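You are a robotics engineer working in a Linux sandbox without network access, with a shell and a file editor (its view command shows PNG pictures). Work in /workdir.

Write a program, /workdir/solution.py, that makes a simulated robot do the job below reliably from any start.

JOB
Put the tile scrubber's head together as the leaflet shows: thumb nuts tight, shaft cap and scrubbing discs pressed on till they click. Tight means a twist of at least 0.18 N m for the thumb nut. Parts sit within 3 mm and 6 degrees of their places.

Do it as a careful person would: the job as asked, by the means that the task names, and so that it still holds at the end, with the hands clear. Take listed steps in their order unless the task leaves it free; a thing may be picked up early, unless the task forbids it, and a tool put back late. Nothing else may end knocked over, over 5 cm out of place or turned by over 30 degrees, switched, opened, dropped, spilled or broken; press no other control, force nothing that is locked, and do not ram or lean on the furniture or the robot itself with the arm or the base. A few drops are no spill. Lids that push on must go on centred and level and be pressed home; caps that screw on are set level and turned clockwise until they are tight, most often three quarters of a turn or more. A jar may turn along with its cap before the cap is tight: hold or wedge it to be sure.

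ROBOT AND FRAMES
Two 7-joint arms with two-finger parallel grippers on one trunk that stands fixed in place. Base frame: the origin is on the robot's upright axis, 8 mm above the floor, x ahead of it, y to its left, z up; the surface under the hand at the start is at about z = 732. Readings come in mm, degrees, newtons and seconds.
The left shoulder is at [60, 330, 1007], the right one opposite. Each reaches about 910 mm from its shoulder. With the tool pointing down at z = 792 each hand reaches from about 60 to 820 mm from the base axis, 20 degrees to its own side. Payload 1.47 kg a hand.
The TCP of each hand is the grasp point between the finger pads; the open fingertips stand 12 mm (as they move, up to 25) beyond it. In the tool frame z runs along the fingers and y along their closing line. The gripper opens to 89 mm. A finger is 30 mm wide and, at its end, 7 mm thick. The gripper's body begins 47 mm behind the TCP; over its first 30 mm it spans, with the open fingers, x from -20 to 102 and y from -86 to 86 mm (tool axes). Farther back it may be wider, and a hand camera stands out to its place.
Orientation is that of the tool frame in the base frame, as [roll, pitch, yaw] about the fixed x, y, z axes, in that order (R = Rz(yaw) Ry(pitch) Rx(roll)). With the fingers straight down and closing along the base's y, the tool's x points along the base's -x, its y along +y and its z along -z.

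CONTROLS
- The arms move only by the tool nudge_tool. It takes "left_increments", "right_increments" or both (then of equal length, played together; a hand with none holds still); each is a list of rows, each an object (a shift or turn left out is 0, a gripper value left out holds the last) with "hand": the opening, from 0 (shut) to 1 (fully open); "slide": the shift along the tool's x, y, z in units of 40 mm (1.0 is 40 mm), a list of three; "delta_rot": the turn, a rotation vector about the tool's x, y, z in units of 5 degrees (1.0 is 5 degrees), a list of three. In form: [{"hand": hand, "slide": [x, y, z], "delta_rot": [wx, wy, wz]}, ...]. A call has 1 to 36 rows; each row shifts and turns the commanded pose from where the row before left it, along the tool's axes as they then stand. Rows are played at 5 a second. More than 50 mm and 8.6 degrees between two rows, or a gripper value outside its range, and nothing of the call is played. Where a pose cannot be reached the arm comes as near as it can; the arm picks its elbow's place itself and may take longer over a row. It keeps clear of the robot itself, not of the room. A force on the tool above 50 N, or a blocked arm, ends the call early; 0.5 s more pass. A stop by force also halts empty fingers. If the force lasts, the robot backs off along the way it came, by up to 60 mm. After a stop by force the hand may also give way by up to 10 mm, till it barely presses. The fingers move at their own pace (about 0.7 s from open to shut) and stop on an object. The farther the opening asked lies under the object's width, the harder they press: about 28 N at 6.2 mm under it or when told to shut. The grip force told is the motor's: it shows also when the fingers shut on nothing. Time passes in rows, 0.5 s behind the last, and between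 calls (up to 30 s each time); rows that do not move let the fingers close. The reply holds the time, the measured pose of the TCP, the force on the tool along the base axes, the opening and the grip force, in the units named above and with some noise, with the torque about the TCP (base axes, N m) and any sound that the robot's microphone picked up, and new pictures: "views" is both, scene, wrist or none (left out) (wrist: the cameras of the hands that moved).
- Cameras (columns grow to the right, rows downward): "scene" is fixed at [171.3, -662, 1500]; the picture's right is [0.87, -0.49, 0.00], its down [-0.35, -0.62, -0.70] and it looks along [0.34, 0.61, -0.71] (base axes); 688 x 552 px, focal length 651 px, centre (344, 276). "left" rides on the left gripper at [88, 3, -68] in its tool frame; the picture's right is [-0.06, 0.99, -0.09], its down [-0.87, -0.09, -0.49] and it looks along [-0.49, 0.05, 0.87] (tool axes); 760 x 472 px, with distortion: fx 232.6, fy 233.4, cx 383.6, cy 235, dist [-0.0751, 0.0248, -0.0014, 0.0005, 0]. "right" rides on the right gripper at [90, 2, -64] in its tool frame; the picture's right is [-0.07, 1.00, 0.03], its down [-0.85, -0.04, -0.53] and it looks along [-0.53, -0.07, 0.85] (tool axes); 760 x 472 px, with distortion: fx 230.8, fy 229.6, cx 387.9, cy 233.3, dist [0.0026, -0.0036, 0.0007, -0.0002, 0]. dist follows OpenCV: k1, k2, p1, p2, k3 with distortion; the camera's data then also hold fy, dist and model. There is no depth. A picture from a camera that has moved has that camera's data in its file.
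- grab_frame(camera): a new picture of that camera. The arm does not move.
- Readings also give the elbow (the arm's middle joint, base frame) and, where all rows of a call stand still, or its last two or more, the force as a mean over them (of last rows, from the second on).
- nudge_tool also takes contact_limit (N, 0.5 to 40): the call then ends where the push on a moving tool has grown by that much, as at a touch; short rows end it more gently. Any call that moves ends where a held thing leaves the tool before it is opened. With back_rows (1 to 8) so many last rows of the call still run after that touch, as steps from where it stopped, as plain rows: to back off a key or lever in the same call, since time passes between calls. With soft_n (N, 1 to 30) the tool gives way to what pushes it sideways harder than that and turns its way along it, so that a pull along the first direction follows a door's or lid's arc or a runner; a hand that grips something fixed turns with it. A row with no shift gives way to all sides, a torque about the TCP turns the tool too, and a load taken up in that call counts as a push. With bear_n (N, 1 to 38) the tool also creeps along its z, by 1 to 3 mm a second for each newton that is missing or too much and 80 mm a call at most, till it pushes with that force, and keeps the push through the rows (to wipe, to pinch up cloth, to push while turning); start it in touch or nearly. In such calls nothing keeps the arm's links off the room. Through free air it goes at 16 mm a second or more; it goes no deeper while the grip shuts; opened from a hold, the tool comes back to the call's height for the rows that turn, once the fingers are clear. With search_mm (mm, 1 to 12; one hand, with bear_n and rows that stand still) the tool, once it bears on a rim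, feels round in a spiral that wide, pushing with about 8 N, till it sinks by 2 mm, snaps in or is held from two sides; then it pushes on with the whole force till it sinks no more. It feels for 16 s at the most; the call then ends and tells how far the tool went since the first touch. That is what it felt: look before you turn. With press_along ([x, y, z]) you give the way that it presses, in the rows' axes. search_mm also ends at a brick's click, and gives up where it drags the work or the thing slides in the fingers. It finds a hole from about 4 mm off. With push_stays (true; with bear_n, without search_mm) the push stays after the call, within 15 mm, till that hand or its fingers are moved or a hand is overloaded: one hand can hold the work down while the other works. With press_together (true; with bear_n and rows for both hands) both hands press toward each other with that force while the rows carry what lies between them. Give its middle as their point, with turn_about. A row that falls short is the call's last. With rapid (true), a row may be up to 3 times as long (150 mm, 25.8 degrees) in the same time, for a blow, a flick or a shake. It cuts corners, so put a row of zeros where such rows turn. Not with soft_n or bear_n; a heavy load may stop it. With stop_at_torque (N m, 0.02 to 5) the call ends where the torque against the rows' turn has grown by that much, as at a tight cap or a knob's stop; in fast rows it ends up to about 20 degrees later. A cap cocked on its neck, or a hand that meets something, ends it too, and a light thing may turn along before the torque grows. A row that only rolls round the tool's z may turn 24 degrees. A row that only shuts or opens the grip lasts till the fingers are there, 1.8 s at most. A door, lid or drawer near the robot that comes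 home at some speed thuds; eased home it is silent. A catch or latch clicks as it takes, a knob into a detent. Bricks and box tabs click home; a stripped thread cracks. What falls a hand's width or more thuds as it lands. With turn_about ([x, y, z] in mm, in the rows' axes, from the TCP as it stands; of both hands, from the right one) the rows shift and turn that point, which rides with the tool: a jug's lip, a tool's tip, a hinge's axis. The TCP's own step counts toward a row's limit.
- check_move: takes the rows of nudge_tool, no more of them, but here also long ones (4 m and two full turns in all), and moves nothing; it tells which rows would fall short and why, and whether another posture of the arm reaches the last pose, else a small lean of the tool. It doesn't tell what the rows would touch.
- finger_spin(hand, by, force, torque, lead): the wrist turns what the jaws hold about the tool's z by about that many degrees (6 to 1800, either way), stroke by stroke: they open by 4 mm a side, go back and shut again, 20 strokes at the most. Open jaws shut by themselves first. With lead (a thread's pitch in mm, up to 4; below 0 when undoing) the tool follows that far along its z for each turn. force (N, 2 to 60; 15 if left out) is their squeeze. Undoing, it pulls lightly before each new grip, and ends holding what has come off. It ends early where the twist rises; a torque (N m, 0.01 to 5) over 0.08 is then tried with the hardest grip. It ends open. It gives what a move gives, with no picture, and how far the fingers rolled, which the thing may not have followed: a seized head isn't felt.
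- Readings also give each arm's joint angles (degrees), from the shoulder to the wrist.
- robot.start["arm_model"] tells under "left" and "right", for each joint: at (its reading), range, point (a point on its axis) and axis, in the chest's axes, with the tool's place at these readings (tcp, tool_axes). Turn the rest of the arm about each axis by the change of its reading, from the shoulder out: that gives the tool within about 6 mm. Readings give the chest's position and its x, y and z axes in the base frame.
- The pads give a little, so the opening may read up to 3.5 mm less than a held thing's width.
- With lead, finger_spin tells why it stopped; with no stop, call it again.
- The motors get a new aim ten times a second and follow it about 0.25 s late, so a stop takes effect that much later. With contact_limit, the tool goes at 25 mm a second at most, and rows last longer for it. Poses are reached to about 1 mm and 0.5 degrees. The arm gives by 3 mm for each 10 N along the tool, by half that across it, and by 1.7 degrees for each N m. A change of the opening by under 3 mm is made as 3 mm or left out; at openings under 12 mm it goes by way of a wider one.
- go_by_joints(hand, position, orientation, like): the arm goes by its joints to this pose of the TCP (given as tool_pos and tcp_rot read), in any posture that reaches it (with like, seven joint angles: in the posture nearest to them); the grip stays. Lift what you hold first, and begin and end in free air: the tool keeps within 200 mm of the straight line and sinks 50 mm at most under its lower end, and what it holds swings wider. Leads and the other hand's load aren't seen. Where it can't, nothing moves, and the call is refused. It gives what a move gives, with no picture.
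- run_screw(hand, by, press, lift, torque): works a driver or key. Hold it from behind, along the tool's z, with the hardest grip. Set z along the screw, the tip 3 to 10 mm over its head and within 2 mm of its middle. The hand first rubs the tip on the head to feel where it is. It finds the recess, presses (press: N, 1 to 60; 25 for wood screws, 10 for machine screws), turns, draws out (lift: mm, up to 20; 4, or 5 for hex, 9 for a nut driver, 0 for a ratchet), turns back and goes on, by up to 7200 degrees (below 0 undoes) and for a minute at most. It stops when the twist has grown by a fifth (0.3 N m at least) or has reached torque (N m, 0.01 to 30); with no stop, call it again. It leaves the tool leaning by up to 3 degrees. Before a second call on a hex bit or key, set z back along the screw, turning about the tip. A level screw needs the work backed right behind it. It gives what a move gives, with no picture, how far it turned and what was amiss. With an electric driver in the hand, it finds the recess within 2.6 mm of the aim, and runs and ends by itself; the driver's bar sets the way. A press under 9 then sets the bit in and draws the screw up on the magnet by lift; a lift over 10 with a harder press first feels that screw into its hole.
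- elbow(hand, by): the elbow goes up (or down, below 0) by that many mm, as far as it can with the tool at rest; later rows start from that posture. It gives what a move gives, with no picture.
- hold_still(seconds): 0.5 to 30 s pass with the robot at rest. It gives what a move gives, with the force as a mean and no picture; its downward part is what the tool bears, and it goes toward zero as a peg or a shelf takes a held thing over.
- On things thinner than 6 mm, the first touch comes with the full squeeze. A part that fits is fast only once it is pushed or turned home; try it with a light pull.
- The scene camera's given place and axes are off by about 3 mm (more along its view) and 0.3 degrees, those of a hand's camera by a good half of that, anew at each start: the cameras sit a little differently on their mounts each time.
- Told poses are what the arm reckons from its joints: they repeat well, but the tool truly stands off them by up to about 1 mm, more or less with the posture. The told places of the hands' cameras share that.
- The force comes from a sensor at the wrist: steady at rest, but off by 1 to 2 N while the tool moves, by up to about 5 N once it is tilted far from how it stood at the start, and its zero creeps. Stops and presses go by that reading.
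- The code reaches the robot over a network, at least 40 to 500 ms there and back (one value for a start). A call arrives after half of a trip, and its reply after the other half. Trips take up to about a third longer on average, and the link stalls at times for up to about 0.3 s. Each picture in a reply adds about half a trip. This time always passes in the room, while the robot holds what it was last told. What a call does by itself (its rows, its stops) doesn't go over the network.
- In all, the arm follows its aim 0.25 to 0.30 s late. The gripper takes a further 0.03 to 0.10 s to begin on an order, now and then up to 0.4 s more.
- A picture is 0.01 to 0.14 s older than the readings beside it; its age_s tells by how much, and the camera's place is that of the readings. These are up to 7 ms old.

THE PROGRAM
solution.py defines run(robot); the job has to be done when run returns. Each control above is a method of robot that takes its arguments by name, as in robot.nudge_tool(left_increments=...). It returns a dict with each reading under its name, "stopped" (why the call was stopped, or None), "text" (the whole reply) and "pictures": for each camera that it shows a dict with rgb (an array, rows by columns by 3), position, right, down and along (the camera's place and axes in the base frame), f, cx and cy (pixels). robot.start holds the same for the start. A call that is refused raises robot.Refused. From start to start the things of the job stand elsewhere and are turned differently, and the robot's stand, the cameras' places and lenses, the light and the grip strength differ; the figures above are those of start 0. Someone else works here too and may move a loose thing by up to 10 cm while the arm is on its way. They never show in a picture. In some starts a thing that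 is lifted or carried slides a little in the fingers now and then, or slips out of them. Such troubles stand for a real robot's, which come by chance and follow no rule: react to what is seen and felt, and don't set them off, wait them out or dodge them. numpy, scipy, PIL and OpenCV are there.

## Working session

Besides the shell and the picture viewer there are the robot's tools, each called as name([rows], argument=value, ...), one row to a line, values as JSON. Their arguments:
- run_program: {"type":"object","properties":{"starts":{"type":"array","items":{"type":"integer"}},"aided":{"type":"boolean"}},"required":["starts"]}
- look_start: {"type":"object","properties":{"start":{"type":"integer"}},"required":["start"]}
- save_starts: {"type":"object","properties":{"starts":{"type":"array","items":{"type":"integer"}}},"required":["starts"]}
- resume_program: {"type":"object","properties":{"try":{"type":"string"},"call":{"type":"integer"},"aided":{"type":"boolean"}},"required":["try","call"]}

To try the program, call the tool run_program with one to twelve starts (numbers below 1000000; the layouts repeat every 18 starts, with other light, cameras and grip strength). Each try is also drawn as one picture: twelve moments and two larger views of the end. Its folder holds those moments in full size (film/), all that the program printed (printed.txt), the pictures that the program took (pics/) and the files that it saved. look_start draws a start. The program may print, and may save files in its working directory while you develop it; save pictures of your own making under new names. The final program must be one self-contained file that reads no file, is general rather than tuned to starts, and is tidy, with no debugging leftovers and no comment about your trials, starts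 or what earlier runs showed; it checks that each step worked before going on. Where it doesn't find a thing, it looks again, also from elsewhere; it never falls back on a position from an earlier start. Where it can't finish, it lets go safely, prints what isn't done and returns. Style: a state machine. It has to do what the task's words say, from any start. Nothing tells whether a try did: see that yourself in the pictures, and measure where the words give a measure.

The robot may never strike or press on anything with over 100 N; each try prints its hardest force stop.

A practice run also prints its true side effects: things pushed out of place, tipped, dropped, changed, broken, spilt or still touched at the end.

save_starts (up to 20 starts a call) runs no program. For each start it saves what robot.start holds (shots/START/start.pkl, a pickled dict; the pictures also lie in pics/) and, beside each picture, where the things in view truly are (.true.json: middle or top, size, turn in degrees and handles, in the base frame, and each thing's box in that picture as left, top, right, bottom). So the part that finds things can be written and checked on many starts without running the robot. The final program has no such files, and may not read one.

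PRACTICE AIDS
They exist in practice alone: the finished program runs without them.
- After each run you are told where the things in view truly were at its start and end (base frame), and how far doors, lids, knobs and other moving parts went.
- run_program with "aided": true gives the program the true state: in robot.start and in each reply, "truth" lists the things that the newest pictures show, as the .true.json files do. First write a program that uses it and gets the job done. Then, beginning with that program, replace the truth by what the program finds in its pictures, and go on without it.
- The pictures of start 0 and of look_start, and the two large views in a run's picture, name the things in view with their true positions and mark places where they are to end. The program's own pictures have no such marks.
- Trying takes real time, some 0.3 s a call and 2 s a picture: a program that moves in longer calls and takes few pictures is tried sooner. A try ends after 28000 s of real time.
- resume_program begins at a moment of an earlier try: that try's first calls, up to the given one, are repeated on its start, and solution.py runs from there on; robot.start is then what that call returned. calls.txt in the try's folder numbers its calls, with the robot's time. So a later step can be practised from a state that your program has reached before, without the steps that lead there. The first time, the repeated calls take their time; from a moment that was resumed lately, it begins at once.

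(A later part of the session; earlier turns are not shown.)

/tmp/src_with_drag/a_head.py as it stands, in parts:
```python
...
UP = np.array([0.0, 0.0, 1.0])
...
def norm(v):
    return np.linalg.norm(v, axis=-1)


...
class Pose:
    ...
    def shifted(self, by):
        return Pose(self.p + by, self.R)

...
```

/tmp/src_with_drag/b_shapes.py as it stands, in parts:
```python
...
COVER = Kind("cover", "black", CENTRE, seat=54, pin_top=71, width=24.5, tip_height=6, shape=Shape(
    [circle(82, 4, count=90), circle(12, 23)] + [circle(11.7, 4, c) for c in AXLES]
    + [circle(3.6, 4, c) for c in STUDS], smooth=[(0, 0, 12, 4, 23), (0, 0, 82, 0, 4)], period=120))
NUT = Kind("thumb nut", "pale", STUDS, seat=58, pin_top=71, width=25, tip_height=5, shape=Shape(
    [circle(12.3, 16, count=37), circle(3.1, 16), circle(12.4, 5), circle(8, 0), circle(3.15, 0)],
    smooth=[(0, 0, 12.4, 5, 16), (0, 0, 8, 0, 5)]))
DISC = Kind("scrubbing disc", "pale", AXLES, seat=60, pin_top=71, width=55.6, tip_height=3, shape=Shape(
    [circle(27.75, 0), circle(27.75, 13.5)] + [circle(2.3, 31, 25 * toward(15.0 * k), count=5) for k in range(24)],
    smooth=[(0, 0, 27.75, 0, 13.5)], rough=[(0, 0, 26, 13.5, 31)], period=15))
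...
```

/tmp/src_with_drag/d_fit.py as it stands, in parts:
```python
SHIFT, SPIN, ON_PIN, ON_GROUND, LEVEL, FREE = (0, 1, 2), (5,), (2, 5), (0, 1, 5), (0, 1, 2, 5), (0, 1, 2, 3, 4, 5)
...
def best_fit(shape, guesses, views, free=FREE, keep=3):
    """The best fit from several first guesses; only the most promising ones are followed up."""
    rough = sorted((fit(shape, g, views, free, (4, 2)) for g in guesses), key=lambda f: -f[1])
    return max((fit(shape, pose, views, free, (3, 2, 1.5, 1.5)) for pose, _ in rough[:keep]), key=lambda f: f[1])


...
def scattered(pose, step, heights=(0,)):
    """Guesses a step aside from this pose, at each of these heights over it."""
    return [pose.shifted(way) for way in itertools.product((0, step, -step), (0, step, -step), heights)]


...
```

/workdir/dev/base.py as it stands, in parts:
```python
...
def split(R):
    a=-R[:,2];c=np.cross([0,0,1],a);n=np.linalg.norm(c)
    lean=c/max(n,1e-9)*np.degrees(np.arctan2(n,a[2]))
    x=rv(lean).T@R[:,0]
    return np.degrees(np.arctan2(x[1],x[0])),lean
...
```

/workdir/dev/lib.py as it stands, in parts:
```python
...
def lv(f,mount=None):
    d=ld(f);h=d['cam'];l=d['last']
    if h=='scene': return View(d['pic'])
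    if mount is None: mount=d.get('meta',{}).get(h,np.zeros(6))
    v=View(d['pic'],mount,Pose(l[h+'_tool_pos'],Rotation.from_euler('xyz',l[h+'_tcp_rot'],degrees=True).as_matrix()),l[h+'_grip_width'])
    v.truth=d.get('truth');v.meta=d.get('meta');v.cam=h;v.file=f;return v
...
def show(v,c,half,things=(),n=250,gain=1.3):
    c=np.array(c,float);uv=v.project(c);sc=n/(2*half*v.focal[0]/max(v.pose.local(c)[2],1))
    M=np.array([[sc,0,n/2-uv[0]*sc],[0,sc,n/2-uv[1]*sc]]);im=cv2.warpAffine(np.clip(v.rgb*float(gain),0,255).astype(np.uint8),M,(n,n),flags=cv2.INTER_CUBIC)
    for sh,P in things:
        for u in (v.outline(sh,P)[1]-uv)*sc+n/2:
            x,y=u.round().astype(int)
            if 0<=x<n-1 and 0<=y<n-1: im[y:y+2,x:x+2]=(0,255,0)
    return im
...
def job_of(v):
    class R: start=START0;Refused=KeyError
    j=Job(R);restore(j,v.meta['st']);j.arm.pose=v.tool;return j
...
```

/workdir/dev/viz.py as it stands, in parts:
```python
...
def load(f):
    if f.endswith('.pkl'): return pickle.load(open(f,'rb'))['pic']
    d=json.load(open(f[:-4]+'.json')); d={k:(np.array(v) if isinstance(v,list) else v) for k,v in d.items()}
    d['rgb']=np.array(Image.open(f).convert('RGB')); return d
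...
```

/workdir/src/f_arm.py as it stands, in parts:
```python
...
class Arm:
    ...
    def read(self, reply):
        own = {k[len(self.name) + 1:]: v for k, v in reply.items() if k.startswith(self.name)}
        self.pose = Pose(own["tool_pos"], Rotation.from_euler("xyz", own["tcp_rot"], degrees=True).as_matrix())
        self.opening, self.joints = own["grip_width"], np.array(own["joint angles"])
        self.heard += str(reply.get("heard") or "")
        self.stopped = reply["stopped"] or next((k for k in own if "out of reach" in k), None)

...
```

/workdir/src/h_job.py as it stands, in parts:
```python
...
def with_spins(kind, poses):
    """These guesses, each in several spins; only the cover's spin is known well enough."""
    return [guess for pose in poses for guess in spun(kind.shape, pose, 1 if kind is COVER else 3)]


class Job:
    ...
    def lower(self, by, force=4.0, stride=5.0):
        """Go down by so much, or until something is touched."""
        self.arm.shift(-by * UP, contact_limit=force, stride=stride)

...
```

```bash
cd /workdir && cat dev/lg; sed -n '728,815p' runs/025_start125/log.txt | grep -v " check \| pic " | sed 's/|J.*//; s/nudge_ //; s/contact_limit/cl/' | cut -c1-210
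```

```text
#!/bin/bash
# lg run from to [width]
awk -v a=$2 -v b=$3 '{ if ($1+0>0) n=$1+0; if (n>=a && n<=b && $2!="pic" && $2!="check") print }' /workdir/runs/$1/log.txt | sed -e 's/ |J.*//' -e 's/nudge_ //' -e "s/,\?'stops so far': '[^']*'//" -e 's/{}//' -e 's/the force on the tool changed by as much[^}]*}/touch}/' -e "s/{'stopped': .stopped in/{/" -e 's/ (\(left\|right\) hand)//' -e 's/contact_limit/cl/' -e 's/R\[-\?1[78][09]\.[0-9],-\?0\.[0-9],/R[/' | cut -c1-${4:-260}
# PART scrubbing disc [-154.15 -389.1    15.92] 0.0 to [-21.   -36.37   0.  ]
# STATE approach
# grasp costs [1.27 1.27 1.27]
429 t1165.5 l n=3 P[496.6,-82.8,955.0] R[-179.9,-0.2,-92.6] F[0.9,0.1,0.2] Tz0.02 w0.0  
430 t1168.7 go_by_ l  P[350.1,430.5,1010.3] R[179.9,0.1,89.9] F[0.3,0.0,0.4] Tz0.02 w0.0  
# grasp right (np.float64(-77.23466042931396), array([0., 0., 0.])) 0.0 55.6 71.6 [0.   0.   9.06]
432 t1170.7 r n=4 P[296.6,-520.3,915.3] R[179.9,-0.1,-77.5] F[-0.1,-0.3,0.0] Tz-0.01 w71.2  
# STATE pick
434 t1176.2 r n=11 cl=10 P[296.4,-519.8,811.3] R[179.9,0.0,-77.0] F[-0.1,-0.8,-0.1] Tz-0.01 w71.2  
# close 0.74 [ 0.09 -0.22  0.  ]
# two views [0.1  0.11 0.  ] free [-0.05  0.68 -0.94]
436 t1179.2 r n=8 cl=5 P[296.5,-520.4,775.4] R[179.9,0.0,-77.0] F[-0.1,-0.6,-0.5] Tz-0.02 w71.2  
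437 t1181.2 r n=1 P[296.3,-520.2,775.5] R[179.9,0.0,-77.4] F[0.3,-0.6,-0.6] Tz-0.01 w55.6  
# held [ 0.15 -0.03 24.61]
438 t1182.6 r n=2 cl=10 P[296.7,-520.3,791.3] R[179.9,0.0,-77.4] F[-0.2,-0.9,-0.4] Tz-0.01 w55.6  
# STATE align
439 t1188.8 r n=27 P[440.4,-171.6,870.7] R[179.9,-0.1,102.4] F[0.0,-0.7,-0.5] Tz-0.01 w55.6  
# inhand scrubbing disc 0.72 [-0.87 -0.32 -0.  ] -0.1 free 0.73 [-1.   -0.34  0.2 ] [0.04 0.3  0.  ]
# housing 0.62 [-0.22 -0.42  0.  ] 0.09
441 t1190.8 r n=1 P[440.5,-171.7,870.4] R[179.9,-0.1,102.4] F[0.1,-0.7,-0.6] Tz-0.01 w55.6  
442 t1192.6 r n=5 cl=5 P[441.0,-172.1,849.3] R[179.9,0.0,102.4] F[-0.2,-0.4,-0.2] Tz0.0 w55.6  
443 t1193.6 r n=1 P[441.0,-172.1,849.5] R[179.9,-0.1,102.4] F[-0.1,-0.3,-0.2] Tz-0.01 w55.6  
# miss [-0.13  0.27 -0.   -0.1  -0.02  0.  ]
# STATE insert
444 t1195.0 r n=3 cl=4.0 P[441.0,-171.9,843.9] R[179.9,0.0,102.4] F[-0.1,-0.7,-0.4] Tz0.0 w55.6  
445 t1196.6 r n=3 cl=4.0 P[441.4,-171.9,836.8] R[179.9,-0.1,102.4] F[0.2,-0.4,0.4] Tz-0.01 w55.6 {'stopped': "stopped in row 3 (right hand): the force on the tool changed by as much as was asked; the commanded 
# height 61.3 [-0.53  0.07]
# STATE fasten
# STATE press
446 t1197.8 r n=1 P[441.3,-171.9,836.8] R[179.9,-0.1,102.4] F[0.1,-0.3,0.0] Tz-0.01 w63.6  
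447 t1199.4 r n=4 P[440.1,-172.4,873.3] R[179.9,0.4,102.4] F[-0.2,-0.8,-0.1] Tz-0.01 w63.6  
448 t1200.8 r n=1 P[440.2,-172.4,873.1] R[179.9,0.4,102.4] F[0.0,-0.4,-0.1] Tz-0.01 w0.0  
449 t1201.8 r n=1 P[441.6,-172.5,872.8] R[179.9,0.4,102.4] F[-0.2,-0.7,-0.2] Tz-0.01 w0.0  
450 t1203.7 r n=11 cl=3 P[441.9,-173.1,867.2] R[179.8,-0.1,102.4] F[-0.1,-0.6,0.4] Tz-0.02 w0.0 {'stopped': "stopped in row 5 (right hand): the force on the tool changed by as much as was asked; the commanded p
451 t1205.5 r n=5 bear_n=12 soft_n=4 P[443.1,-172.6,867.0] R[179.6,-0.1,102.4] F[-1.8,-1.5,10.7] Tz-0.01 w0.0  
452 t1207.3 r n=5 bear_n=20 soft_n=4 P[443.5,-172.3,866.8] R[179.4,0.0,102.4] F[-4.3,-2.9,20.3] Tz0.0 w0.0  
453 t1209.3 r n=5 bear_n=26 soft_n=4 P[442.5,-172.3,865.7] R[179.6,0.1,102.4] F[-4.2,-2.4,25.4] Tz0.0 w0.0 {'heard': 'snap'} 
# pressed snap 26 1.21 -0.29
454 t1211.3 r n=6 P[438.5,-173.6,888.0] R[180.0,-0.1,102.4] F[-0.2,-0.6,-0.1] Tz-0.01 w0.0  
# STATE record
# STATE choose
# PART scrubbing disc [-144.42  -24.71   15.5 ] 0.0 to [42. -0.  0.]
# STATE approach
# grasp costs [1.24 1.39 1.46]
# grasp right (np.float64(50.5395281124319), array([0., 0., 0.])) 0.0 55.6 71.6 [0.   0.   9.06]
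456 t1212.6 r n=1 P[438.9,-174.3,915.9] R[179.9,-0.1,102.4] F[0.1,-0.6,-0.2] Tz-0.02 w0.0  
457 t1214.8 r n=7 P[317.6,-157.9,916.0] R[-180.0,0.4,50.8] F[0.0,-0.7,-0.2] Tz-0.01 w71.2  
# STATE pick
459 t1220.3 r n=11 cl=10 P[317.6,-157.4,811.6] R[179.9,0.4,50.7] F[-0.1,-0.5,-0.1] Tz-0.01 w71.2  
# close 0.59 [-0.37 -0.08  0.  ]
# two views [0.13 0.01 0.  ] free [-0.02 -0.16 -0.4 ]
461 t1223.2 r n=8 cl=5 P[317.8,-158.0,776.0] R[-179.7,0.0,50.2] F[-0.1,-0.6,-0.2] Tz-0.02 w71.2  
462 t1225.0 r n=1 P[317.9,-157.8,776.2] R[-179.8,0.0,50.3] F[0.3,-0.6,0.0] Tz-0.01 w55.6  
# held [ 0.29  0.05 25.31]
463 t1226.5 r n=2 cl=10 P[317.4,-157.1,791.8] R[-179.8,0.0,50.2] F[-0.5,-0.5,-0.4] Tz-0.03 w54.8  
# STATE align
464 t1229.9 r n=13 P[505.1,-138.9,871.6] R[179.9,0.1,40.4] F[0.0,-1.0,-0.4] Tz0.0 w52.8  
# inhand scrubbing disc 0.35 [ 0.74 -0.55 -0.  ] 5.83 free 0.38 [ 0.6  -0.76 -0.03] [ 1.23 -1.   -0.  ]
# housing 0.4 [ 1.91 -2.03  0.  ] -4.56
466 t1231.9 r n=1 P[505.9,-144.4,871.9] R[179.9,0.1,40.4] F[0.0,-0.7,-0.5] Tz-0.01 w52.8  
467 t1233.3 r n=5 cl=5 P[506.3,-144.0,869.0] R[179.9,0.1,40.4] F[0.2,-0.5,0.1] Tz-0.02 w52.8 {'stopped': "stopped in row 3 (right hand): the force on the tool changed by as much as was asked; the commanded pose
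# TROUBLE something is in the way of the scrubbing disc
# STATE recover
# STATE set_down
# set down costs [8.38 8.38 8.38]
469 t1238.3 r n=16 P[368.7,-322.4,803.7] R[-179.9,0.8,0.1] F[0.6,-0.6,0.0] Tz-0.03 w52.8 {'stopped': 'stopped in row 16 (right hand): the force on the tool passed its limit at 86 N (the readings are from after 
# TROUBLE the right arm was stopped: stopped in row 16 (right hand): the force on the tool passed its limit at 86 N (the readings are from after the stop); the 
# STATE recover
# STATE set_down
# set down costs [7.63 7.63 7.63]
471 t1240.8 r n=4 P[368.2,-322.2,802.8] R[-178.9,0.3,0.7] F[-1.8,-0.2,3.7] Tz0.03 w52.8 {'stopped': 'stopped in row 4 (right hand): the force on the tool passed its limit at 54 N (the readings are from after th
# TROUBLE the right arm was stopped: stopped in row 4 (right hand): the force on the tool passed its limit at 54 N (the readings are from after the stop); the c
# STATE recover
# STATE set_down
# set down costs [7.63 7.63 7.63]
473 t1243.4 r n=5 P[369.7,-322.7,802.1] R[-178.5,0.1,0.2] F[-10.4,-6.1,28.9] Tz0.33 w52.8 {'stops so far': '2,the hardest at 86 N'} 
474 t1244.4 r n=10 cl=2.5 P[369.6,-322.7,803.0] R[-179.1,-0.1,0.0] F[-0.6,0.3,5.1] Tz-0.01 w52.8 {'stopped': "stopped in row 1 (right hand): the force on the tool changed by as much as was asked; the commanded 
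```

```bash
cd /workdir && cat dev/lib.py; ls runs/025_start125 | sed -n '1,3p'; ls runs/025_start125/v04[56]*; python3 - <<'P'
import pickle,cv2,numpy as np
ims=[]
for n in (440,458,460,465):
    d=pickle.load(open(f'/workdir/runs/025_start125/v{n:04d}.pkl','rb'))
    ims.append(cv2.imdecode(d['png'],1)[...,::-1])
cv2.imwrite('/workdir/m.png',np.vstack([np.hstack(ims[:2]),np.hstack(ims[2:])]))
P
```

```text
import sys,pickle,glob,json,time,os;sys.path.insert(0,'/workdir/dev')
for f in sorted(glob.glob('/workdir/src/*.py')): exec(compile(open(f).read(),f,'exec'))
import viz
np.set_printoptions(precision=2,suppress=True,linewidth=200)
def ld(f):
    d=pickle.load(open(f,'rb'))
    if 'png' in d: d['pic']['rgb']=cv2.imdecode(d['png'],1)
    return d
def lv(f,mount=None):
    d=ld(f);h=d['cam'];l=d['last']
    if h=='scene': return View(d['pic'])
    if mount is None: mount=d.get('meta',{}).get(h,np.zeros(6))
    v=View(d['pic'],mount,Pose(l[h+'_tool_pos'],Rotation.from_euler('xyz',l[h+'_tcp_rot'],degrees=True).as_matrix()),l[h+'_grip_width'])
    v.truth=d.get('truth');v.meta=d.get('meta');v.cam=h;v.file=f;return v
KINDS={k.name.split()[-1]:k for k in LEAFLET_ORDER};SHAPES={n:k.shape for n,k in KINDS.items()}
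def truth(s):
    th={}
    for c in ['scene','right','left']:
        for t in json.load(open(f'/workdir/shots/{s%18}/pics/000_{c}.true.json'))['things']: th[(t['name'],tuple(t['centre']))]=dict(t,kind=t['name'].split()[-1])
    return list(th.values())
def true_housing(s):
    h=[t for t in truth(s) if t['kind']=='housing'][0]
    return standing(at_height(np.array(h['centre'])-26.5*toward(h['yaw']+90),h['foot_top_z'][0]),h['yaw']+90)
def show(v,c,half,things=(),n=250,gain=1.3):
    c=np.array(c,float);uv=v.project(c);sc=n/(2*half*v.focal[0]/max(v.pose.local(c)[2],1))
    M=np.array([[sc,0,n/2-uv[0]*sc],[0,sc,n/2-uv[1]*sc]]);im=cv2.warpAffine(np.clip(v.rgb*float(gain),0,255).astype(np.uint8),M,(n,n),flags=cv2.INTER_CUBIC)
    for sh,P in things:
        for u in (v.outline(sh,P)[1]-uv)*sc+n/2:
            x,y=u.round().astype(int)
            if 0<=x<n-1 and 0<=y<n-1: im[y:y+2,x:x+2]=(0,255,0)
    return im
def data010(s):
    cal=pickle.load(open('/workdir/dev/cal010.pkl','rb'))
    A=[]
    for f in sorted(glob.glob(f'/workdir/runs/010_start{s}/v*.pkl')):
        v=lv(f);v.remount(cal[s,v.cam][0]);A.append(v)
    return A,Pose(*cal[s,'right'][1:])
S010=(1,5,6,8,9,12,13,14,15,16,17,26)
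exec(open('/workdir/dev/spy.py').read())
def views_of(run,tag=None):
    out=[]
    for f in sorted(glob.glob(f'/workdir/runs/{run}/v*.pkl')):
        if tag is None or pickle.load(open(f,'rb'))['meta'].get('tag')==tag: out.append(f)
    return out
def held_part(v):
    st=v.meta['st'];return Part(LEAFLET_ORDER[st['part'][0]],v.tool@Pose(*st['held']))
def fake_job(run,n):
    f=sorted(glob.glob(f'runs/{run}/s{n:04d}_*.pkl'))[-1];st=pickle.load(open(f,'rb'))
    class R: start=pickle.load(open('shots/0/start.pkl','rb'));Refused=KeyError
    j=Job(R);restore(j,st);a=j.arm;a.pose=a.aim;a.joints[6]=a.side*a.wrist_angle(a.aim);a.opening=j.grasp.width
    return j
def job_of(v):
    class R: start=START0;Refused=KeyError
    j=Job(R);restore(j,v.meta['st']);j.arm.pose=v.tool;return j
START0=pickle.load(open('/workdir/shots/0/start.pkl','rb'))
calls.txt
film
film.png
runs/025_start125/v0458.pkl
runs/025_start125/v0460.pkl
runs/025_start125/v0465.pkl
```

View /workdir/m.png

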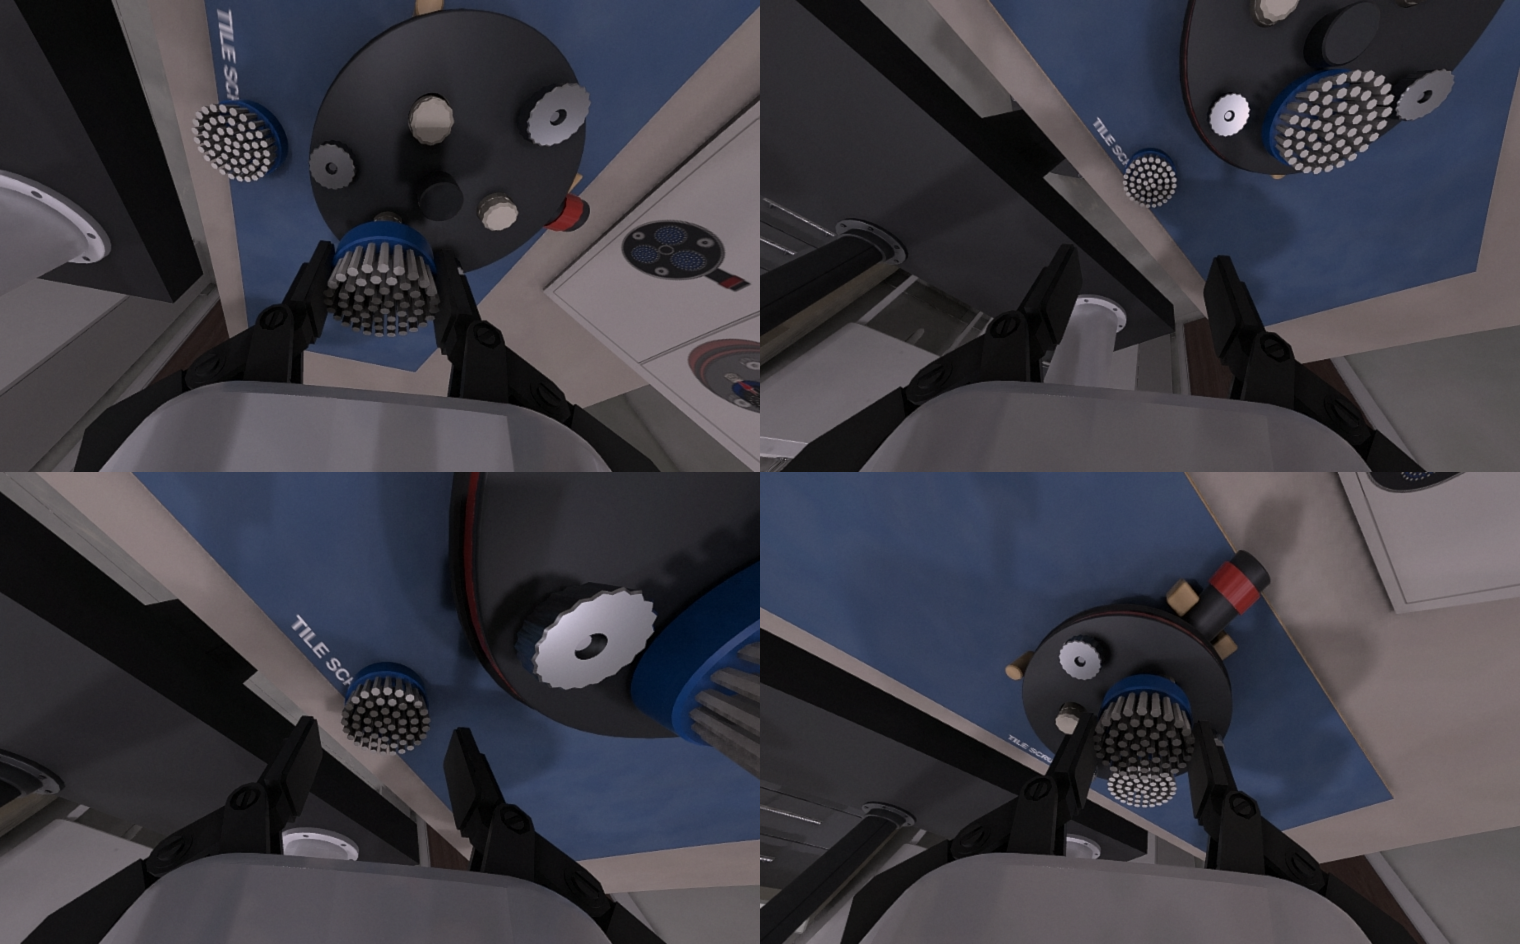

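```bash
cd /workdir && cat > dev/t3.py <<'P'
exec(open('/workdir/dev/lib.py').read())
import re,collections
v=lv('runs/025_start125/v0465.pkl');j=job_of(v);exp=j.in_hand
r=[]
for dz in range(0,-30,-3):
    p,s=best_fit(DISC.shape,with_spins(DISC,scattered(exp.shifted(dz*UP),2)),[v],FREE);r.append((s,dz,p))
    print(dz,round(s,2),p.p-exp.p,round(p.tilt,1))
best=max(r,key=lambda x:x[0])[2]
b=j.bench
ims=[show(v,exp.p,70,[(DISC.shape,exp)],500),show(v,exp.p,70,[(DISC.shape,best)],500),show(v,b.housing.p+60*UP,120,[(q.kind.shape,q.pose) for q in b.fitted if q.kind in (DISC,NUT,COVER)],500)]
cv2.imwrite('m.png',np.hstack(ims)[...,::-1])
S=collections.defaultdict(list);H=collections.defaultdict(list)
for f in glob.glob('runs/02[025]_start*/log.txt')+glob.glob('runs/017_start*/log.txt'):
    k=None
    for l in open(f):
        m=re.match(r'# inhand (\D+) ([\d.]+) \[(.*?)\] (\S+) free ([\d.]+) \[(.*?)\] \[(.*?)\]',l)
        if m: k=m[1];S[k].append((float(m[2]),f[5:17],m[3],m[5],m[6],m[7]))
        m=re.match(r'# housing ([\d.]+) \[(.*?)\] (\S+)',l)
        if m: H[k].append((float(m[1]),round(float(norm(np.array(m[2].split(),float))),1),float(m[3]),f[14:17]))
for k in S:
    a=np.array([x[0] for x in S[k]]);print(k,len(a),np.percentile(a,[2,5,25,50,95]));
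    for x in sorted(S[k])[:4]: print('    ',x)
for k in H:
    a=np.array([x[:3] for x in H[k]]);print('H',k,len(a),np.percentile(a[:,0],[0,2,5,25,50]),np.percentile(a[:,1],[50,95,99,100]),np.percentile(abs(a[:,2]),[50,95,99,100]), [x for x in H[k] if abs(x[2])>2])
P
python3 dev/t3.py
```

```text
0 0.4 [-0.08  0.83 -0.05] 1.6
-3 0.41 [-1.55 -1.31 -4.17] 2.2
-6 0.39 [-2.29 -1.16 -8.38] 3.7
-9 0.39 [ -5.13  -3.   -12.79] 4.7
-12 0.58 [  0.82   1.02 -15.95] 0.4
-15 0.65 [  0.6    1.04 -16.18] 0.3
-18 0.65 [  0.6    1.03 -16.19] 0.3
-21 0.49 [  0.59   0.68 -19.15] 3.2
-24 0.38 [ -4.09  -0.17 -24.43] 3.5
-27 0.41 [  0.35   0.9  -27.23] 3.3
pinion 45 [0.63 0.63 0.7  0.76 0.86]
     (0.61, '020_start103', '-0.45 -0.39  0.  ', '0.62', '-4.56  0.21  2.51', '-1.66 -4.27  0.01')
     (0.63, '017_start8/l', ' 0.4  -0.03  0.  ', '0.63', '0.55 0.43 0.22', '-1.05  1.   -0.  ')
     (0.63, '020_start109', ' 0.36 -0.39 -0.  ', '0.66', '-1.61 -0.97  0.3 ', ' 1.08 -3.19 -0.02')
     (0.64, '022_start123', '-0.14 -0.21  0.  ', '0.68', '-4.31 -0.33  1.94', ' 0.46 -4.9  -0.01')
shaft cap 46 [0.49 0.58 0.65 0.72 0.86]
     (0.31, '020_start103', '-0.94  1.12  0.  ', '0.36', '-1.76  0.87  0.85', '-2.33  6.21  0.01')
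     (0.51, '017_start13/', '-0.24  0.25 -0.  ', '0.56', '-2.31 -0.07  2.54', '1.5 1.3 0. ')
     (0.58, '020_start104', ' 0.27  0.3  -0.  ', '0.67', '-1.65  0.33  1.92', '-1.02 -0.39  0.  ')
     (0.59, '017_start1/l', '-0.73 -0.86 -0.  ', '0.74', '-1.94 -0.66  0.34', ' 1.07 -4.32  0.01')
bush 138 [0.56 0.58 0.69 0.79 0.91]
     (0.54, '017_start1/l', ' 0.03 -0.3  -0.  ', '0.61', '-2.42 -0.22  2.98', '-0.22  1.25  0.  ')
     (0.55, '020_start103', ' 0.71 -0.23 -0.  ', '0.67', '-1.43 -0.9   2.54', '1.55 1.03 0.  ')
     (0.56, '020_start109', '-0.29 -0.26  0.  ', '0.59', '-2.05 -0.99  2.36', ' 1.91  2.08 -0.01')
     (0.56, '025_start124', '-0.77  0.03 -0.  ', '0.57', '-0.97  0.12  0.15', ' 0.1  -0.18  0.  ')
gear 136 [0.56 0.61 0.69 0.71 0.78]
     (0.35, '020_start105', ' 1.61 -0.79 -0.01', '0.45', ' 2.55  1.41 -0.87', '-4.63 -1.14  0.01')
     (0.41, '020_start110', ' 2.08  0.06 -0.01', '0.47', '0.09 0.63 2.77', '-2.42 -0.21  0.01')
     (0.52, '020_start100', ' 3.45 -0.13 -0.01', '0.75', '-0.41 -0.06  4.93', ' 0.63 -0.26 -0.  ')
     (0.58, '020_start105', '-0.96 -0.22 -0.  ', '0.73', ' 1.08 -0.31 -2.4 ', ' 0.29 -0.41  0.  ')
cover 51 [0.21 0.24 0.46 0.61 0.7 ]
     (0.2, '022_start119', '-0.51  1.45 -0.01', '0.36', '-0.7   0.43  2.14', '-2.6   1.01 -0.02')
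     (0.21, '020_start105', '-0.06  0.87  0.  ', '0.3', '0.12 0.33 0.32', '-2.56 -0.37  0.  ')
     (0.24, '022_start119', '2.24 3.01 0.01', '0.4', '1.12 1.11 2.03', '-0.39  0.58 -0.  ')
     (0.25, '017_start17/', ' 0.03  0.62 -0.  ', '0.26', ' 0.06  0.7  -0.25', '-0.49 -0.21  0.  ')
thumb nut 129 [0.47 0.52 0.6  0.65 0.75]
     (0.45, '017_start8/l', ' 5.97  0.4  -0.03', '0.73', '-2.96  0.27  7.82', '-1.55 -1.72  0.  ')
     (0.46, '020_start104', ' 0.64 -0.12  0.  ', '0.52', '-1.64  0.24  1.79', '-1.79 -2.33  0.  ')
     (0.46, '020_start106', '0.57 0.15 0.  ', '0.62', '-4.51  0.32  4.67', '-0.06 -0.82 -0.  ')
     (0.47, '020_start103', '-0.71 -0.35  0.  ', '0.58', '-4.58 -0.05  2.9 ', '-1.32 -3.55 -0.01')
scrubbing disc 132 [0.33 0.43 0.54 0.61 0.72]
     (0.21, '020_start104', ' 2.11  0.02 -0.  ', '0.24', '2.45 0.26 0.5 ', '-0.22  1.24 -0.  ')
     (0.29, '025_start130', ' 3.12 -0.44 -0.  ', '0.29', ' 3.03 -0.65  0.12', ' 0.57 -0.43 -0.  ')
     (0.3, '020_start109', '3.51 0.31 0.01', '0.31', '2.98 0.15 1.85', ' 0.46  2.02 -0.  ')
     (0.35, '025_start125', ' 0.74 -0.55 -0.  ', '0.38', ' 0.6  -0.76 -0.03', ' 1.23 -1.   -0.  ')
H pinion 90 [0.46 0.49 0.53 0.62 0.67] [0.2  0.7  1.02 2.  ] [0.04 0.21 0.41 0.84] []
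H shaft cap 45 [0.41 0.51 0.6  0.66 0.7 ] [0.4  1.2  1.41 1.5 ] [0.05 0.4  0.97 1.26] []
H bush 270 [0.4  0.5  0.55 0.62 0.67] [0.3  1.25 1.92 2.7 ] [0.06 0.38 0.98 1.51] []
H gear 265 [0.34 0.45 0.51 0.59 0.64] [0.3 1.2 1.6 2.8] [0.07 0.34 0.61 1.03] []
H cover 89 [0.24 0.25 0.26 0.31 0.37] [0.6  1.52 2.   2.  ] [0.15 0.94 1.58 1.62] []
H thumb nut 128 [0.32 0.41 0.47 0.53 0.58] [0.8  1.93 2.47 2.5 ] [0.22 0.77 1.4  1.76] []
H scrubbing disc 127 [0.15 0.25 0.45 0.55 0.6 ] [0.6  2.47 3.92 6.4 ] [0.2  1.14 4.18 5.21] [(0.4, 2.8, -4.56, '125'), (0.2, 3.7, 3.09, '125'), (0.26, 2.4, 2.65, '125'), (0.6, 4.0, 5.21, '125')]
```

View /workdir/m.png

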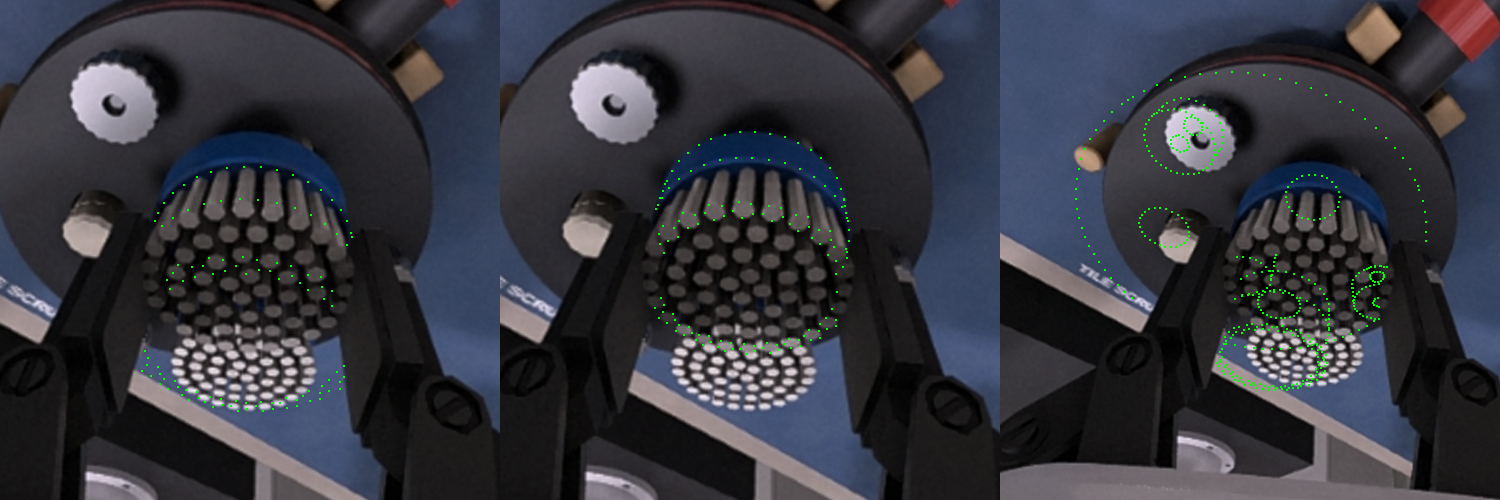

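```bash
cd /workdir && dev/lg 025_start125 474 728 150 | grep -v "w59.6\|w88.[48]" | cut -c1-150 | sed -n '1,175p'
```

```text
474 t1244.4 r n=10 cl=2.5 P[369.6,-322.7,803.0] R[0.0] F[-0.6,0.3,5.1] Tz-0.01 w52.8 { row 1: touch}
475 t1246.4 r n=1 P[369.4,-322.6,803.1] R[-178.9,-0.1,0.0] F[0.1,-0.4,-0.2] Tz-0.01 w72.0 
476 t1248.1 r n=4 P[368.4,-322.0,839.2] R[-0.5] F[-0.1,-0.4,0.2] Tz-0.02 w72.0 
477 t1249.3 r n=2 P[368.2,-321.6,915.2] R[-0.5] F[-0.4,-0.3,0.0] Tz-0.02 w72.0 
478 t1252.8 r n=13 P[373.0,-210.5,899.0] R[-91.5] F[0.2,-0.6,-0.1] Tz-0.01 w60.0 
480 t1254.7 r n=3 P[441.6,-273.8,899.9] R[-91.4] F[0.3,-0.4,-0.1] Tz-0.01 w60.0 
482 t1256.3 r n=2 P[369.9,-321.2,900.9] R[-91.4] F[-0.3,-0.5,-0.3] Tz-0.01 w60.0 
484 t1258.1 r n=2 P[302.0,-269.7,900.6] R[-91.4] F[0.1,-0.5,-0.1] Tz0.0 w60.0 
# hunted 0
# STATE choose
# STATE survey
486 t1260.4 r n=2 P[301.7,-269.7,955.4] R[-91.4] F[0.2,-0.5,-0.6] Tz-0.02 w60.0 
487 t1262.6 go_by_ r  P[350.5,-429.0,1010.9] R[-90.1] F[0.1,-0.5,-0.2] Tz-0.01 w60.0 
# audit scrubbing disc 2 0.09
# FOUND 3 + 12 missing [] odd [('scrubbing disc', 180, 0.57)]
# STATE choose
# PART scrubbing disc [ -95.74 -140.06   15.56] 179.86 to [-21.   -36.37   0.  ]
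# STATE inspect
508 t1310.1 r n=8 P[362.7,-157.0,901.8] R[-94.9] F[-0.1,-0.3,-0.4] Tz-0.01 w60.0 
510 t1312.7 r n=3 P[426.9,-223.3,902.0] R[-94.9] F[0.0,-0.5,0.0] Tz-0.02 w60.0 
512 t1315.2 r n=2 P[353.3,-267.9,901.2] R[-94.9] F[-0.3,-0.3,-0.6] Tz-0.01 w60.0 
514 t1316.8 r n=2 P[288.1,-211.9,901.6] R[-95.5] F[-0.2,-1.0,-0.4] Tz-0.01 w60.0 
# inspected [ -95.81 -140.24   16.28] 178.27 0.66
# STATE approach
# grasp costs [21.28 21.42 21.42]
516 t1335.9 r n=2 P[288.3,-211.9,956.5] R[-95.4] F[-0.1,-0.6,-0.1] Tz-0.02 w60.0 
517 t1338.3 go_by_ r  P[350.4,-429.5,1009.8] R[-90.1] F[-0.2,-0.6,-0.6] Tz-0.02 w60.0 
# grasp right (np.float64(105.55682187288019), array([-30.33, -10.33,   0.  ])) 148 55.5 67.5 [ 4.64 -0.   20.99]
519 t1345.3 r n=29 P[345.0,-242.4,916.0] R[177.8,32.0,105.2] F[-0.2,-0.9,-0.4] Tz0.02 w66.8 
# STATE pick
521 t1351.4 r n=10 cl=10 P[344.9,-243.6,817.9] R[177.7,32.0,105.0] F[0.0,-0.3,-0.6] Tz0.0 w66.8 
# close 0.44 [0.46 0.41 0.  ]
523 t1354.2 r n=8 cl=5 P[351.5,-261.7,786.6] R[177.7,32.0,105.0] F[-0.5,-0.8,-0.3] Tz0.04 w66.8 
524 t1356.0 r n=1 P[351.4,-261.7,786.8] R[177.6,32.0,105.0] F[-0.4,-0.5,-0.4] Tz0.05 w55.6 
# held [-3.27  0.08  6.94]
525 t1357.4 r n=2 cl=10 P[351.3,-261.8,803.6] R[177.7,32.0,105.0] F[-0.3,-0.5,-0.4] Tz0.02 w55.6 
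# STATE set_down
# set down costs [26.46 26.5  26.53]
528 t1366.7 r n=35 P[323.9,-414.0,798.3] R[178.8,-75.2,-88.8] F[-0.7,-0.5,-0.3] Tz0.09 w55.6 
529 t1369.4 r n=10 cl=2.5 P[323.8,-414.5,784.6] R[179.0,-75.1,-88.9] F[-0.6,-1.3,1.5] Tz0.04 w55.6 { row 10: touch}
530 t1370.6 r n=1 P[323.8,-414.4,784.6] R[179.1,-75.0,-89.0] F[-0.5,-0.2,0.1] Tz0.05 w67.6 
531 t1372.3 r n=4 P[323.7,-390.5,803.8] R[179.0,-75.0,-89.0] F[-0.1,-0.7,-0.2] Tz0.01 w67.6 
532 t1373.7 r n=3 P[322.6,-390.0,916.8] R[-179.6,-74.9,-90.3] F[-0.2,-0.5,-0.4] Tz0.02 w67.6 
# hunted 31 (0.83, 0, array([ -62., -188.,   15.])) (0.83, 0, array([ -62., -188.,   14.])) (0.26, 13, array([ -60., -183.,   17.])) (0.2, 26, array([
# STATE choose
# PART scrubbing disc [ -62.9  -189.26   15.08] 0.0 to [-21.   -36.37   0.  ]
# STATE approach
# grasp costs [1.25 1.25 1.25]
# grasp right (np.float64(6.38066758533703), array([0., 0., 0.])) 0.0 55.6 71.6 [0.   0.   9.06]
544 t1421.7 r n=13 P[380.7,-319.6,914.9] R[6.8] F[-0.6,0.0,-0.3] Tz-0.01 w71.6 
# STATE pick
546 t1427.2 r n=11 cl=10 P[381.4,-319.9,810.4] R[6.6] F[0.0,0.0,-0.4] Tz-0.01 w71.6 
# close 0.77 [0.25 0.81 0.  ]
# two views [-0.06 -0.11  0.  ] free [-0.63 -0.16 -0.91]
548 t1430.2 r n=8 cl=5 P[381.4,-319.5,774.4] R[6.5] F[0.0,-0.2,-0.5] Tz-0.01 w71.6 
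549 t1432.1 r n=1 P[381.3,-319.6,774.7] R[6.4] F[-0.1,-0.2,-0.3] Tz0.0 w55.6 
# held [ 0.17  0.05 23.81]
550 t1433.6 r n=2 cl=10 P[381.3,-319.5,790.8] R[6.4] F[-0.1,0.1,-0.6] Tz-0.01 w55.6 
# STATE align
551 t1437.7 r n=16 P[440.0,-172.5,870.4] R[96.2] F[0.0,-0.3,-1.0] Tz-0.01 w55.6 
# inhand scrubbing disc 0.74 [-0.31 -0.15  0.  ] -0.13 free 0.73 [-0.39 -0.23  0.14] [ 0.28  0.03 -0.  ]
# housing 0.23 [ 0.82 -1.05  0.  ] 1.14
553 t1439.6 r n=1 P[439.9,-172.6,870.2] R[96.2] F[0.1,-0.2,-1.1] Tz-0.02 w55.6 
554 t1441.7 r n=5 cl=5 P[440.2,-172.7,849.6] R[96.2] F[0.1,0.0,0.1] Tz-0.01 w55.6 { row 5: touch}
555 t1442.7 r n=1 P[440.2,-172.7,849.7] R[96.2] F[-0.4,0.0,-0.1] Tz-0.01 w55.6 
556 t1443.7 r n=1 P[440.4,-172.5,849.3] R[96.2] F[0.1,0.4,1.1] Tz0.02 w55.6 
557 t1444.7 r n=1 P[440.4,-172.5,849.2] R[96.2] F[-0.8,0.2,2.1] Tz0.02 w55.6 
558 t1445.8 r n=1 P[440.2,-172.5,849.1] R[96.1] F[1.6,0.0,1.7] Tz-0.04 w55.6 
559 t1446.8 r n=1 P[439.9,-172.4,849.1] R[96.1] F[1.3,-0.2,2.1] Tz-0.05 w55.6 
# miss [ 0.14 -0.19 -0.4  -0.03  0.3   0.1 ]
# STATE insert
560 t1448.0 r n=4 cl=4.0 P[439.7,-172.5,849.2] R[96.2] F[0.2,-0.5,1.4] Tz-0.03 w55.6 { row 2: touch}
# height 74.5 [ 0.34 -0.09]
561 t1465.5 r n=5 bear_n=8 search_mm=3 P[438.0,-174.8,845.2] R[96.2] F[-2.3,-1.1,10.0] Tz-0.01 w55.2 {'the right tool went since the first touch': [-1
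# searched 70.5 [2.04 2.21]
562 t1466.7 r n=3 cl=4.0 P[437.9,-175.0,845.1] R[96.1] F[-0.7,0.1,1.5] Tz-0.01 w55.2 { row 2: touch}
# height 70.4 [2.14 2.41]
563 t1484.1 r n=5 bear_n=8 search_mm=3 P[436.1,-174.7,844.8] R[95.9] F[2.1,-0.8,6.6] Tz-0.03 w55.2 {'the right tool went since the first touch': [-2.0
# searched 70.1 [3.94 2.11]
564 t1485.4 r n=3 cl=4.0 P[436.4,-174.7,844.7] R[95.7] F[-0.3,0.1,0.3] Tz0.0 w55.2 { row 2: touch}
# height 70.0 [3.64 2.11]
565 t1502.8 r n=5 bear_n=8 search_mm=3 P[438.7,-174.5,844.5] R[178.3,1.0,94.4] F[0.2,1.5,5.3] Tz0.01 w55.2 {'the right tool went since the first touch
# searched 69.81 [1.34 1.91]
566 t1504.0 r n=3 cl=4.0 P[438.3,-175.1,844.8] R[178.6,0.9,94.5] F[0.0,-0.2,-0.3] Tz-0.01 w55.2 { row 2: touch}
# height 70.11 [1.74 2.51]
# TROUBLE the scrubbing disc does not go on
# STATE recover
# STATE set_down
# set down costs [8.1 8.1 8.1]
568 t1508.9 r n=17 P[371.9,-321.0,817.2] R[-0.1] F[0.3,-0.1,-1.0] Tz-0.01 w55.2 
569 t1514.3 r n=23 cl=2.5 P[372.8,-320.7,774.9] R[0.0] F[0.4,-0.3,-0.6] Tz-0.01 w55.2 { row 23: touch}
570 t1515.5 r n=1 P[372.9,-320.6,774.9] R[0.0] F[0.3,-0.4,-0.3] Tz-0.01 w71.2 
571 t1517.2 r n=4 P[371.8,-320.7,812.2] R[0.0] F[0.3,-0.4,-0.6] Tz-0.02 w71.2 
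572 t1518.6 r n=3 P[372.0,-320.5,915.9] R[0.0] F[0.2,-0.4,-0.9] Tz-0.02 w71.2 
573 t1522.0 r n=13 P[381.9,-210.5,900.8] R[-95.4] F[0.1,-0.4,-0.3] Tz-0.01 w60.4 
575 t1524.6 r n=3 P[446.2,-276.8,901.4] R[-95.3] F[0.0,-0.4,-0.6] Tz-0.01 w60.4 
577 t1527.0 r n=2 P[373.1,-320.9,901.2] R[-95.3] F[0.1,-0.2,-0.2] Tz-0.02 w60.4 
579 t1528.6 r n=2 P[307.7,-264.5,899.9] R[-95.3] F[-0.4,-0.1,-0.7] Tz-0.01 w60.4 
# hunted 78 (0.76, 0, array([ -72., -191.,   15.])) (0.75, 0, array([ -72., -191.,   15.])) (0.36, 177, array([ -72., -191.,   13.])) (0.35, 11, array
# STATE choose
# PART scrubbing disc [ -72.23 -190.84   15.5 ] 0.0 to [-21.   -36.37   0.  ]
# STATE approach
# grasp costs [1.24 1.24 1.24]
581 t1560.2 r n=2 P[307.3,-264.9,955.6] R[-95.3] F[-0.2,-0.5,-0.3] Tz-0.01 w60.4 
582 t1562.6 go_by_ r  P[350.4,-429.7,1010.2] R[-90.1] F[0.1,-0.2,-0.7] Tz-0.01 w60.4 
# grasp right (np.float64(2.6574412741135545), array([0., 0., 0.])) 0.0 55.6 71.6 [0.   0.   9.06]
584 t1566.8 r n=12 P[372.1,-321.3,915.6] R[2.7] F[0.0,-0.2,-0.4] Tz-0.02 w71.2 
# STATE pick
586 t1572.3 r n=11 cl=10 P[371.6,-321.0,811.2] R[2.7] F[0.2,0.0,-0.5] Tz-0.01 w71.2 
# close 0.78 [-0.12 -0.11  0.  ]
# two views [-0.04  0.07  0.  ] free [-0.46  0.03 -0.67]
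588 t1575.3 r n=8 cl=5 P[371.3,-321.3,774.3] R[2.6] F[0.0,-0.5,-0.2] Tz0.0 w71.2 
589 t1577.2 r n=1 P[371.2,-320.9,774.6] R[2.7] F[-0.1,-0.5,-0.2] Tz-0.01 w55.6 
# held [ 0.46  0.08 23.71]
590 t1578.7 r n=2 cl=10 P[371.0,-320.8,791.0] R[2.7] F[0.1,-0.4,-0.8] Tz-0.02 w55.6 
# STATE align
591 t1582.0 r n=12 P[439.9,-172.2,869.8] R[32.8] F[0.2,-0.3,-0.6] Tz-0.02 w55.6 
# inhand scrubbing disc 0.67 [ 0.07  0.34 -0.  ] 0.2 free 0.75 [-0.2   0.3   0.42] [-0.06  0.3  -0.  ]
# housing 0.2 [ 3.56 -1.17  0.  ] 3.09
593 t1583.9 r n=1 P[439.8,-172.4,869.6] R[32.8] F[0.0,-0.2,-0.6] Tz-0.02 w55.6 
594 t1585.7 r n=5 cl=5 P[439.5,-172.7,848.6] R[32.8] F[0.5,0.0,-0.7] Tz-0.01 w55.6 
# miss [-0.24 -0.08  0.    0.14 -0.03  0.  ]
# STATE insert
595 t1587.2 r n=3 cl=4.0 P[439.7,-172.8,846.2] R[32.8] F[0.3,-0.7,0.2] Tz-0.01 w55.6 { row 3: touch}
# height 71.6 [-0.44  0.02]
596 t1604.6 r n=5 bear_n=8 search_mm=3 P[437.4,-172.2,845.3] R[37.4] F[-1.9,-7.7,10.2] Tz0.23 w55.6 {'the right tool went since the first touch': [-2.
# searched 70.7 [ 1.86 -0.58]
597 t1605.8 r n=3 cl=4.0 P[437.5,-172.2,846.1] R[36.9] F[0.4,-2.8,2.3] Tz0.05 w55.6 { row 2: touch}
# height 71.5 [ 1.76 -0.58]
598 t1619.9 r n=5 bear_n=8 search_mm=3 P[437.0,-180.2,845.3] R[38.6] F[1.1,-2.6,7.9] Tz-0.02 w55.6 {'the right tool went since the first touch': [-0.5
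# searched 70.71 [2.26 7.42]
599 t1621.1 r n=3 cl=4.0 P[436.3,-180.8,844.8] R[38.5] F[0.3,-2.3,0.4] Tz0.01 w55.6 { row 2: touch}
# height 70.2 [2.96 8.02]
# TROUBLE the scrubbing disc does not go on
# STATE recover
# STATE set_down
# set down costs [8.08 8.08 8.08]
601 t1624.8 r n=11 P[372.7,-317.9,817.0] R[0.4] F[-0.1,-0.8,-0.7] Tz-0.01 w55.6 
602 t1630.2 r n=23 cl=2.5 P[373.2,-318.1,774.8] R[0.5] F[0.2,-0.6,-0.8] Tz-0.01 w55.2 { row 23: touch}
603 t1631.4 r n=1 P[373.4,-318.1,774.9] R[0.5] F[0.2,-0.6,-0.4] Tz0.0 w71.6 
604 t1633.0 r n=4 P[373.2,-318.3,812.1] R[0.5] F[0.3,-0.6,-0.2] Tz-0.02 w71.6 
605 t1634.4 r n=3 P[372.9,-318.3,916.1] R[0.4] F[0.3,-0.7,0.2] Tz-0.01 w71.6 
# hunted 81 (0.77, 1, array([ -70., -188.,   15.])) (0.76, 0, array([ -70., -188.,   15.])) (0.27, 43, array([ -2., -98.,  52.])) (0.25, 47, array([-2
# STATE choose
# STATE survey
665 t1848.6 l n=13 P[605.3,59.0,825.7] R[85.3] F[0.1,0.1,-0.2] Tz0.0 w60.0 
667 t1850.2 l n=2 P[601.9,119.0,825.3] R[85.2] F[-0.1,0.2,-0.4] Tz0.01 w60.0 
669 t1851.9 l n=2 P[614.8,168.3,825.7] R[85.3] F[0.3,0.2,-0.2] Tz0.01 w60.0 
671 t1853.6 l n=2 P[611.0,118.3,825.7] R[85.3] F[0.3,0.0,-0.2] Tz0.01 w60.0 
673 t1886.4 l n=4 P[610.4,118.2,954.6] R[85.3] F[0.3,0.4,-0.2] Tz0.0 w60.0 
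674 t1888.9 go_by_ l  P[349.9,429.9,1009.5] R[90.1] F[0.1,0.5,-0.1] Tz0.0 w60.0 
# hunted 137 (0.38, 78, array([-117., -319.,   27.])) (0.24, 46, array([-233., -328.,    4.])) (0.22, 3, array([-122., -316.,   17.])) (0.21, 0, array
# FOUND 3 + 12 missing [] odd [('scrubbing disc', 78, 0.38)]
# STATE choose
# PART scrubbing disc [ -70.21 -187.87   15.08] 0.0 to [42. -0.  0.]
# STATE approach
# grasp costs [1.25 1.25 1.25]
# grasp right (np.float64(1.5680459927246697), array([0., 0., 0.])) 0.0 55.6 71.6 [0.   0.   9.06]
686 t1934.5 r n=12 P[373.6,-317.6,916.8] R[1.7] F[0.6,-0.3,-0.7] Tz0.0 w71.6 
# gone scrubbing disc [-116.73 -318.58   30.42] 0.06
# STATE pick
688 t1940.1 r n=11 cl=10 P[373.4,-317.4,811.8] R[1.5] F[0.3,-0.5,-0.9] Tz0.01 w71.6 
# close 0.76 [-0.11  0.05  0.  ]
# two views [-0.09  0.08  0.  ] free [-0.61  0.05 -0.84]
690 t1943.1 r n=8 cl=5 P[374.1,-317.6,775.7] R[1.5] F[0.7,-0.6,-1.2] Tz0.0 w71.6 
691 t1945.1 r n=1 P[374.1,-317.7,775.9] R[1.5] F[0.4,-0.4,-0.8] Tz0.01 w55.6 
# held [-0.19  0.03 25.01]
692 t1946.5 r n=2 cl=10 P[374.3,-317.4,792.3] R[1.5] F[0.6,-0.6,-0.8] Tz-0.01 w55.6 
# STATE align
693 t1950.2 r n=14 P[506.4,-143.4,872.0] R[-48.3] F[0.2,-0.6,-0.9] Tz0.0 w55.6 
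# inhand scrubbing disc 0.65 [ 0.27  0.46 -0.  ] 0.08 free 0.68 [-0.06  0.48  0.44] [ 0.1   0.12 -0.  ]
# housing 0.15 [6.03 2.11 0.  ] -0.34
695 t1952.2 r n=1 P[506.2,-143.6,871.8] R[-48.3] F[0.2,-0.5,-0.6] Tz0.0 w55.6 
696 t1954.0 r n=5 cl=5 P[507.0,-143.2,852.0] R[-48.3] F[-0.1,-1.1,2.5] Tz0.02 w55.6 
697 t1955.0 r n=1 P[507.1,-143.3,851.5] R[-48.3] F[1.3,-1.5,4.2] Tz0.03 w55.2 
```

```bash
cd /workdir && cat > dev/t3.py <<'P'
exec(open('/workdir/dev/lib.py').read())
ims=[]
for n in (552,592,694,730):
    v=lv(f'runs/025_start125/v{n:04d}.pkl');j=job_of(v);b=j.bench
    ims.append(show(v,b.housing.p+60*UP,130,[(q.kind.shape,q.pose) for q in b.fitted if q.kind in (DISC,NUT,COVER)],380))
for n in (534,536,538,540):
    try:
        v=lv(f'runs/025_start125/v{n:04d}.pkl')
    except Exception as e: v=lv(f'runs/025_start125/v{n+1:04d}.pkl')
    ims.append(cv2.resize(v.rgb[:, 144:616],(380,380)))
cv2.imwrite('m.png',np.vstack([np.hstack(ims[:4]),np.hstack(ims[4:])])[...,::-1])
P
python3 dev/t3.py
```

```text
(no output)
```

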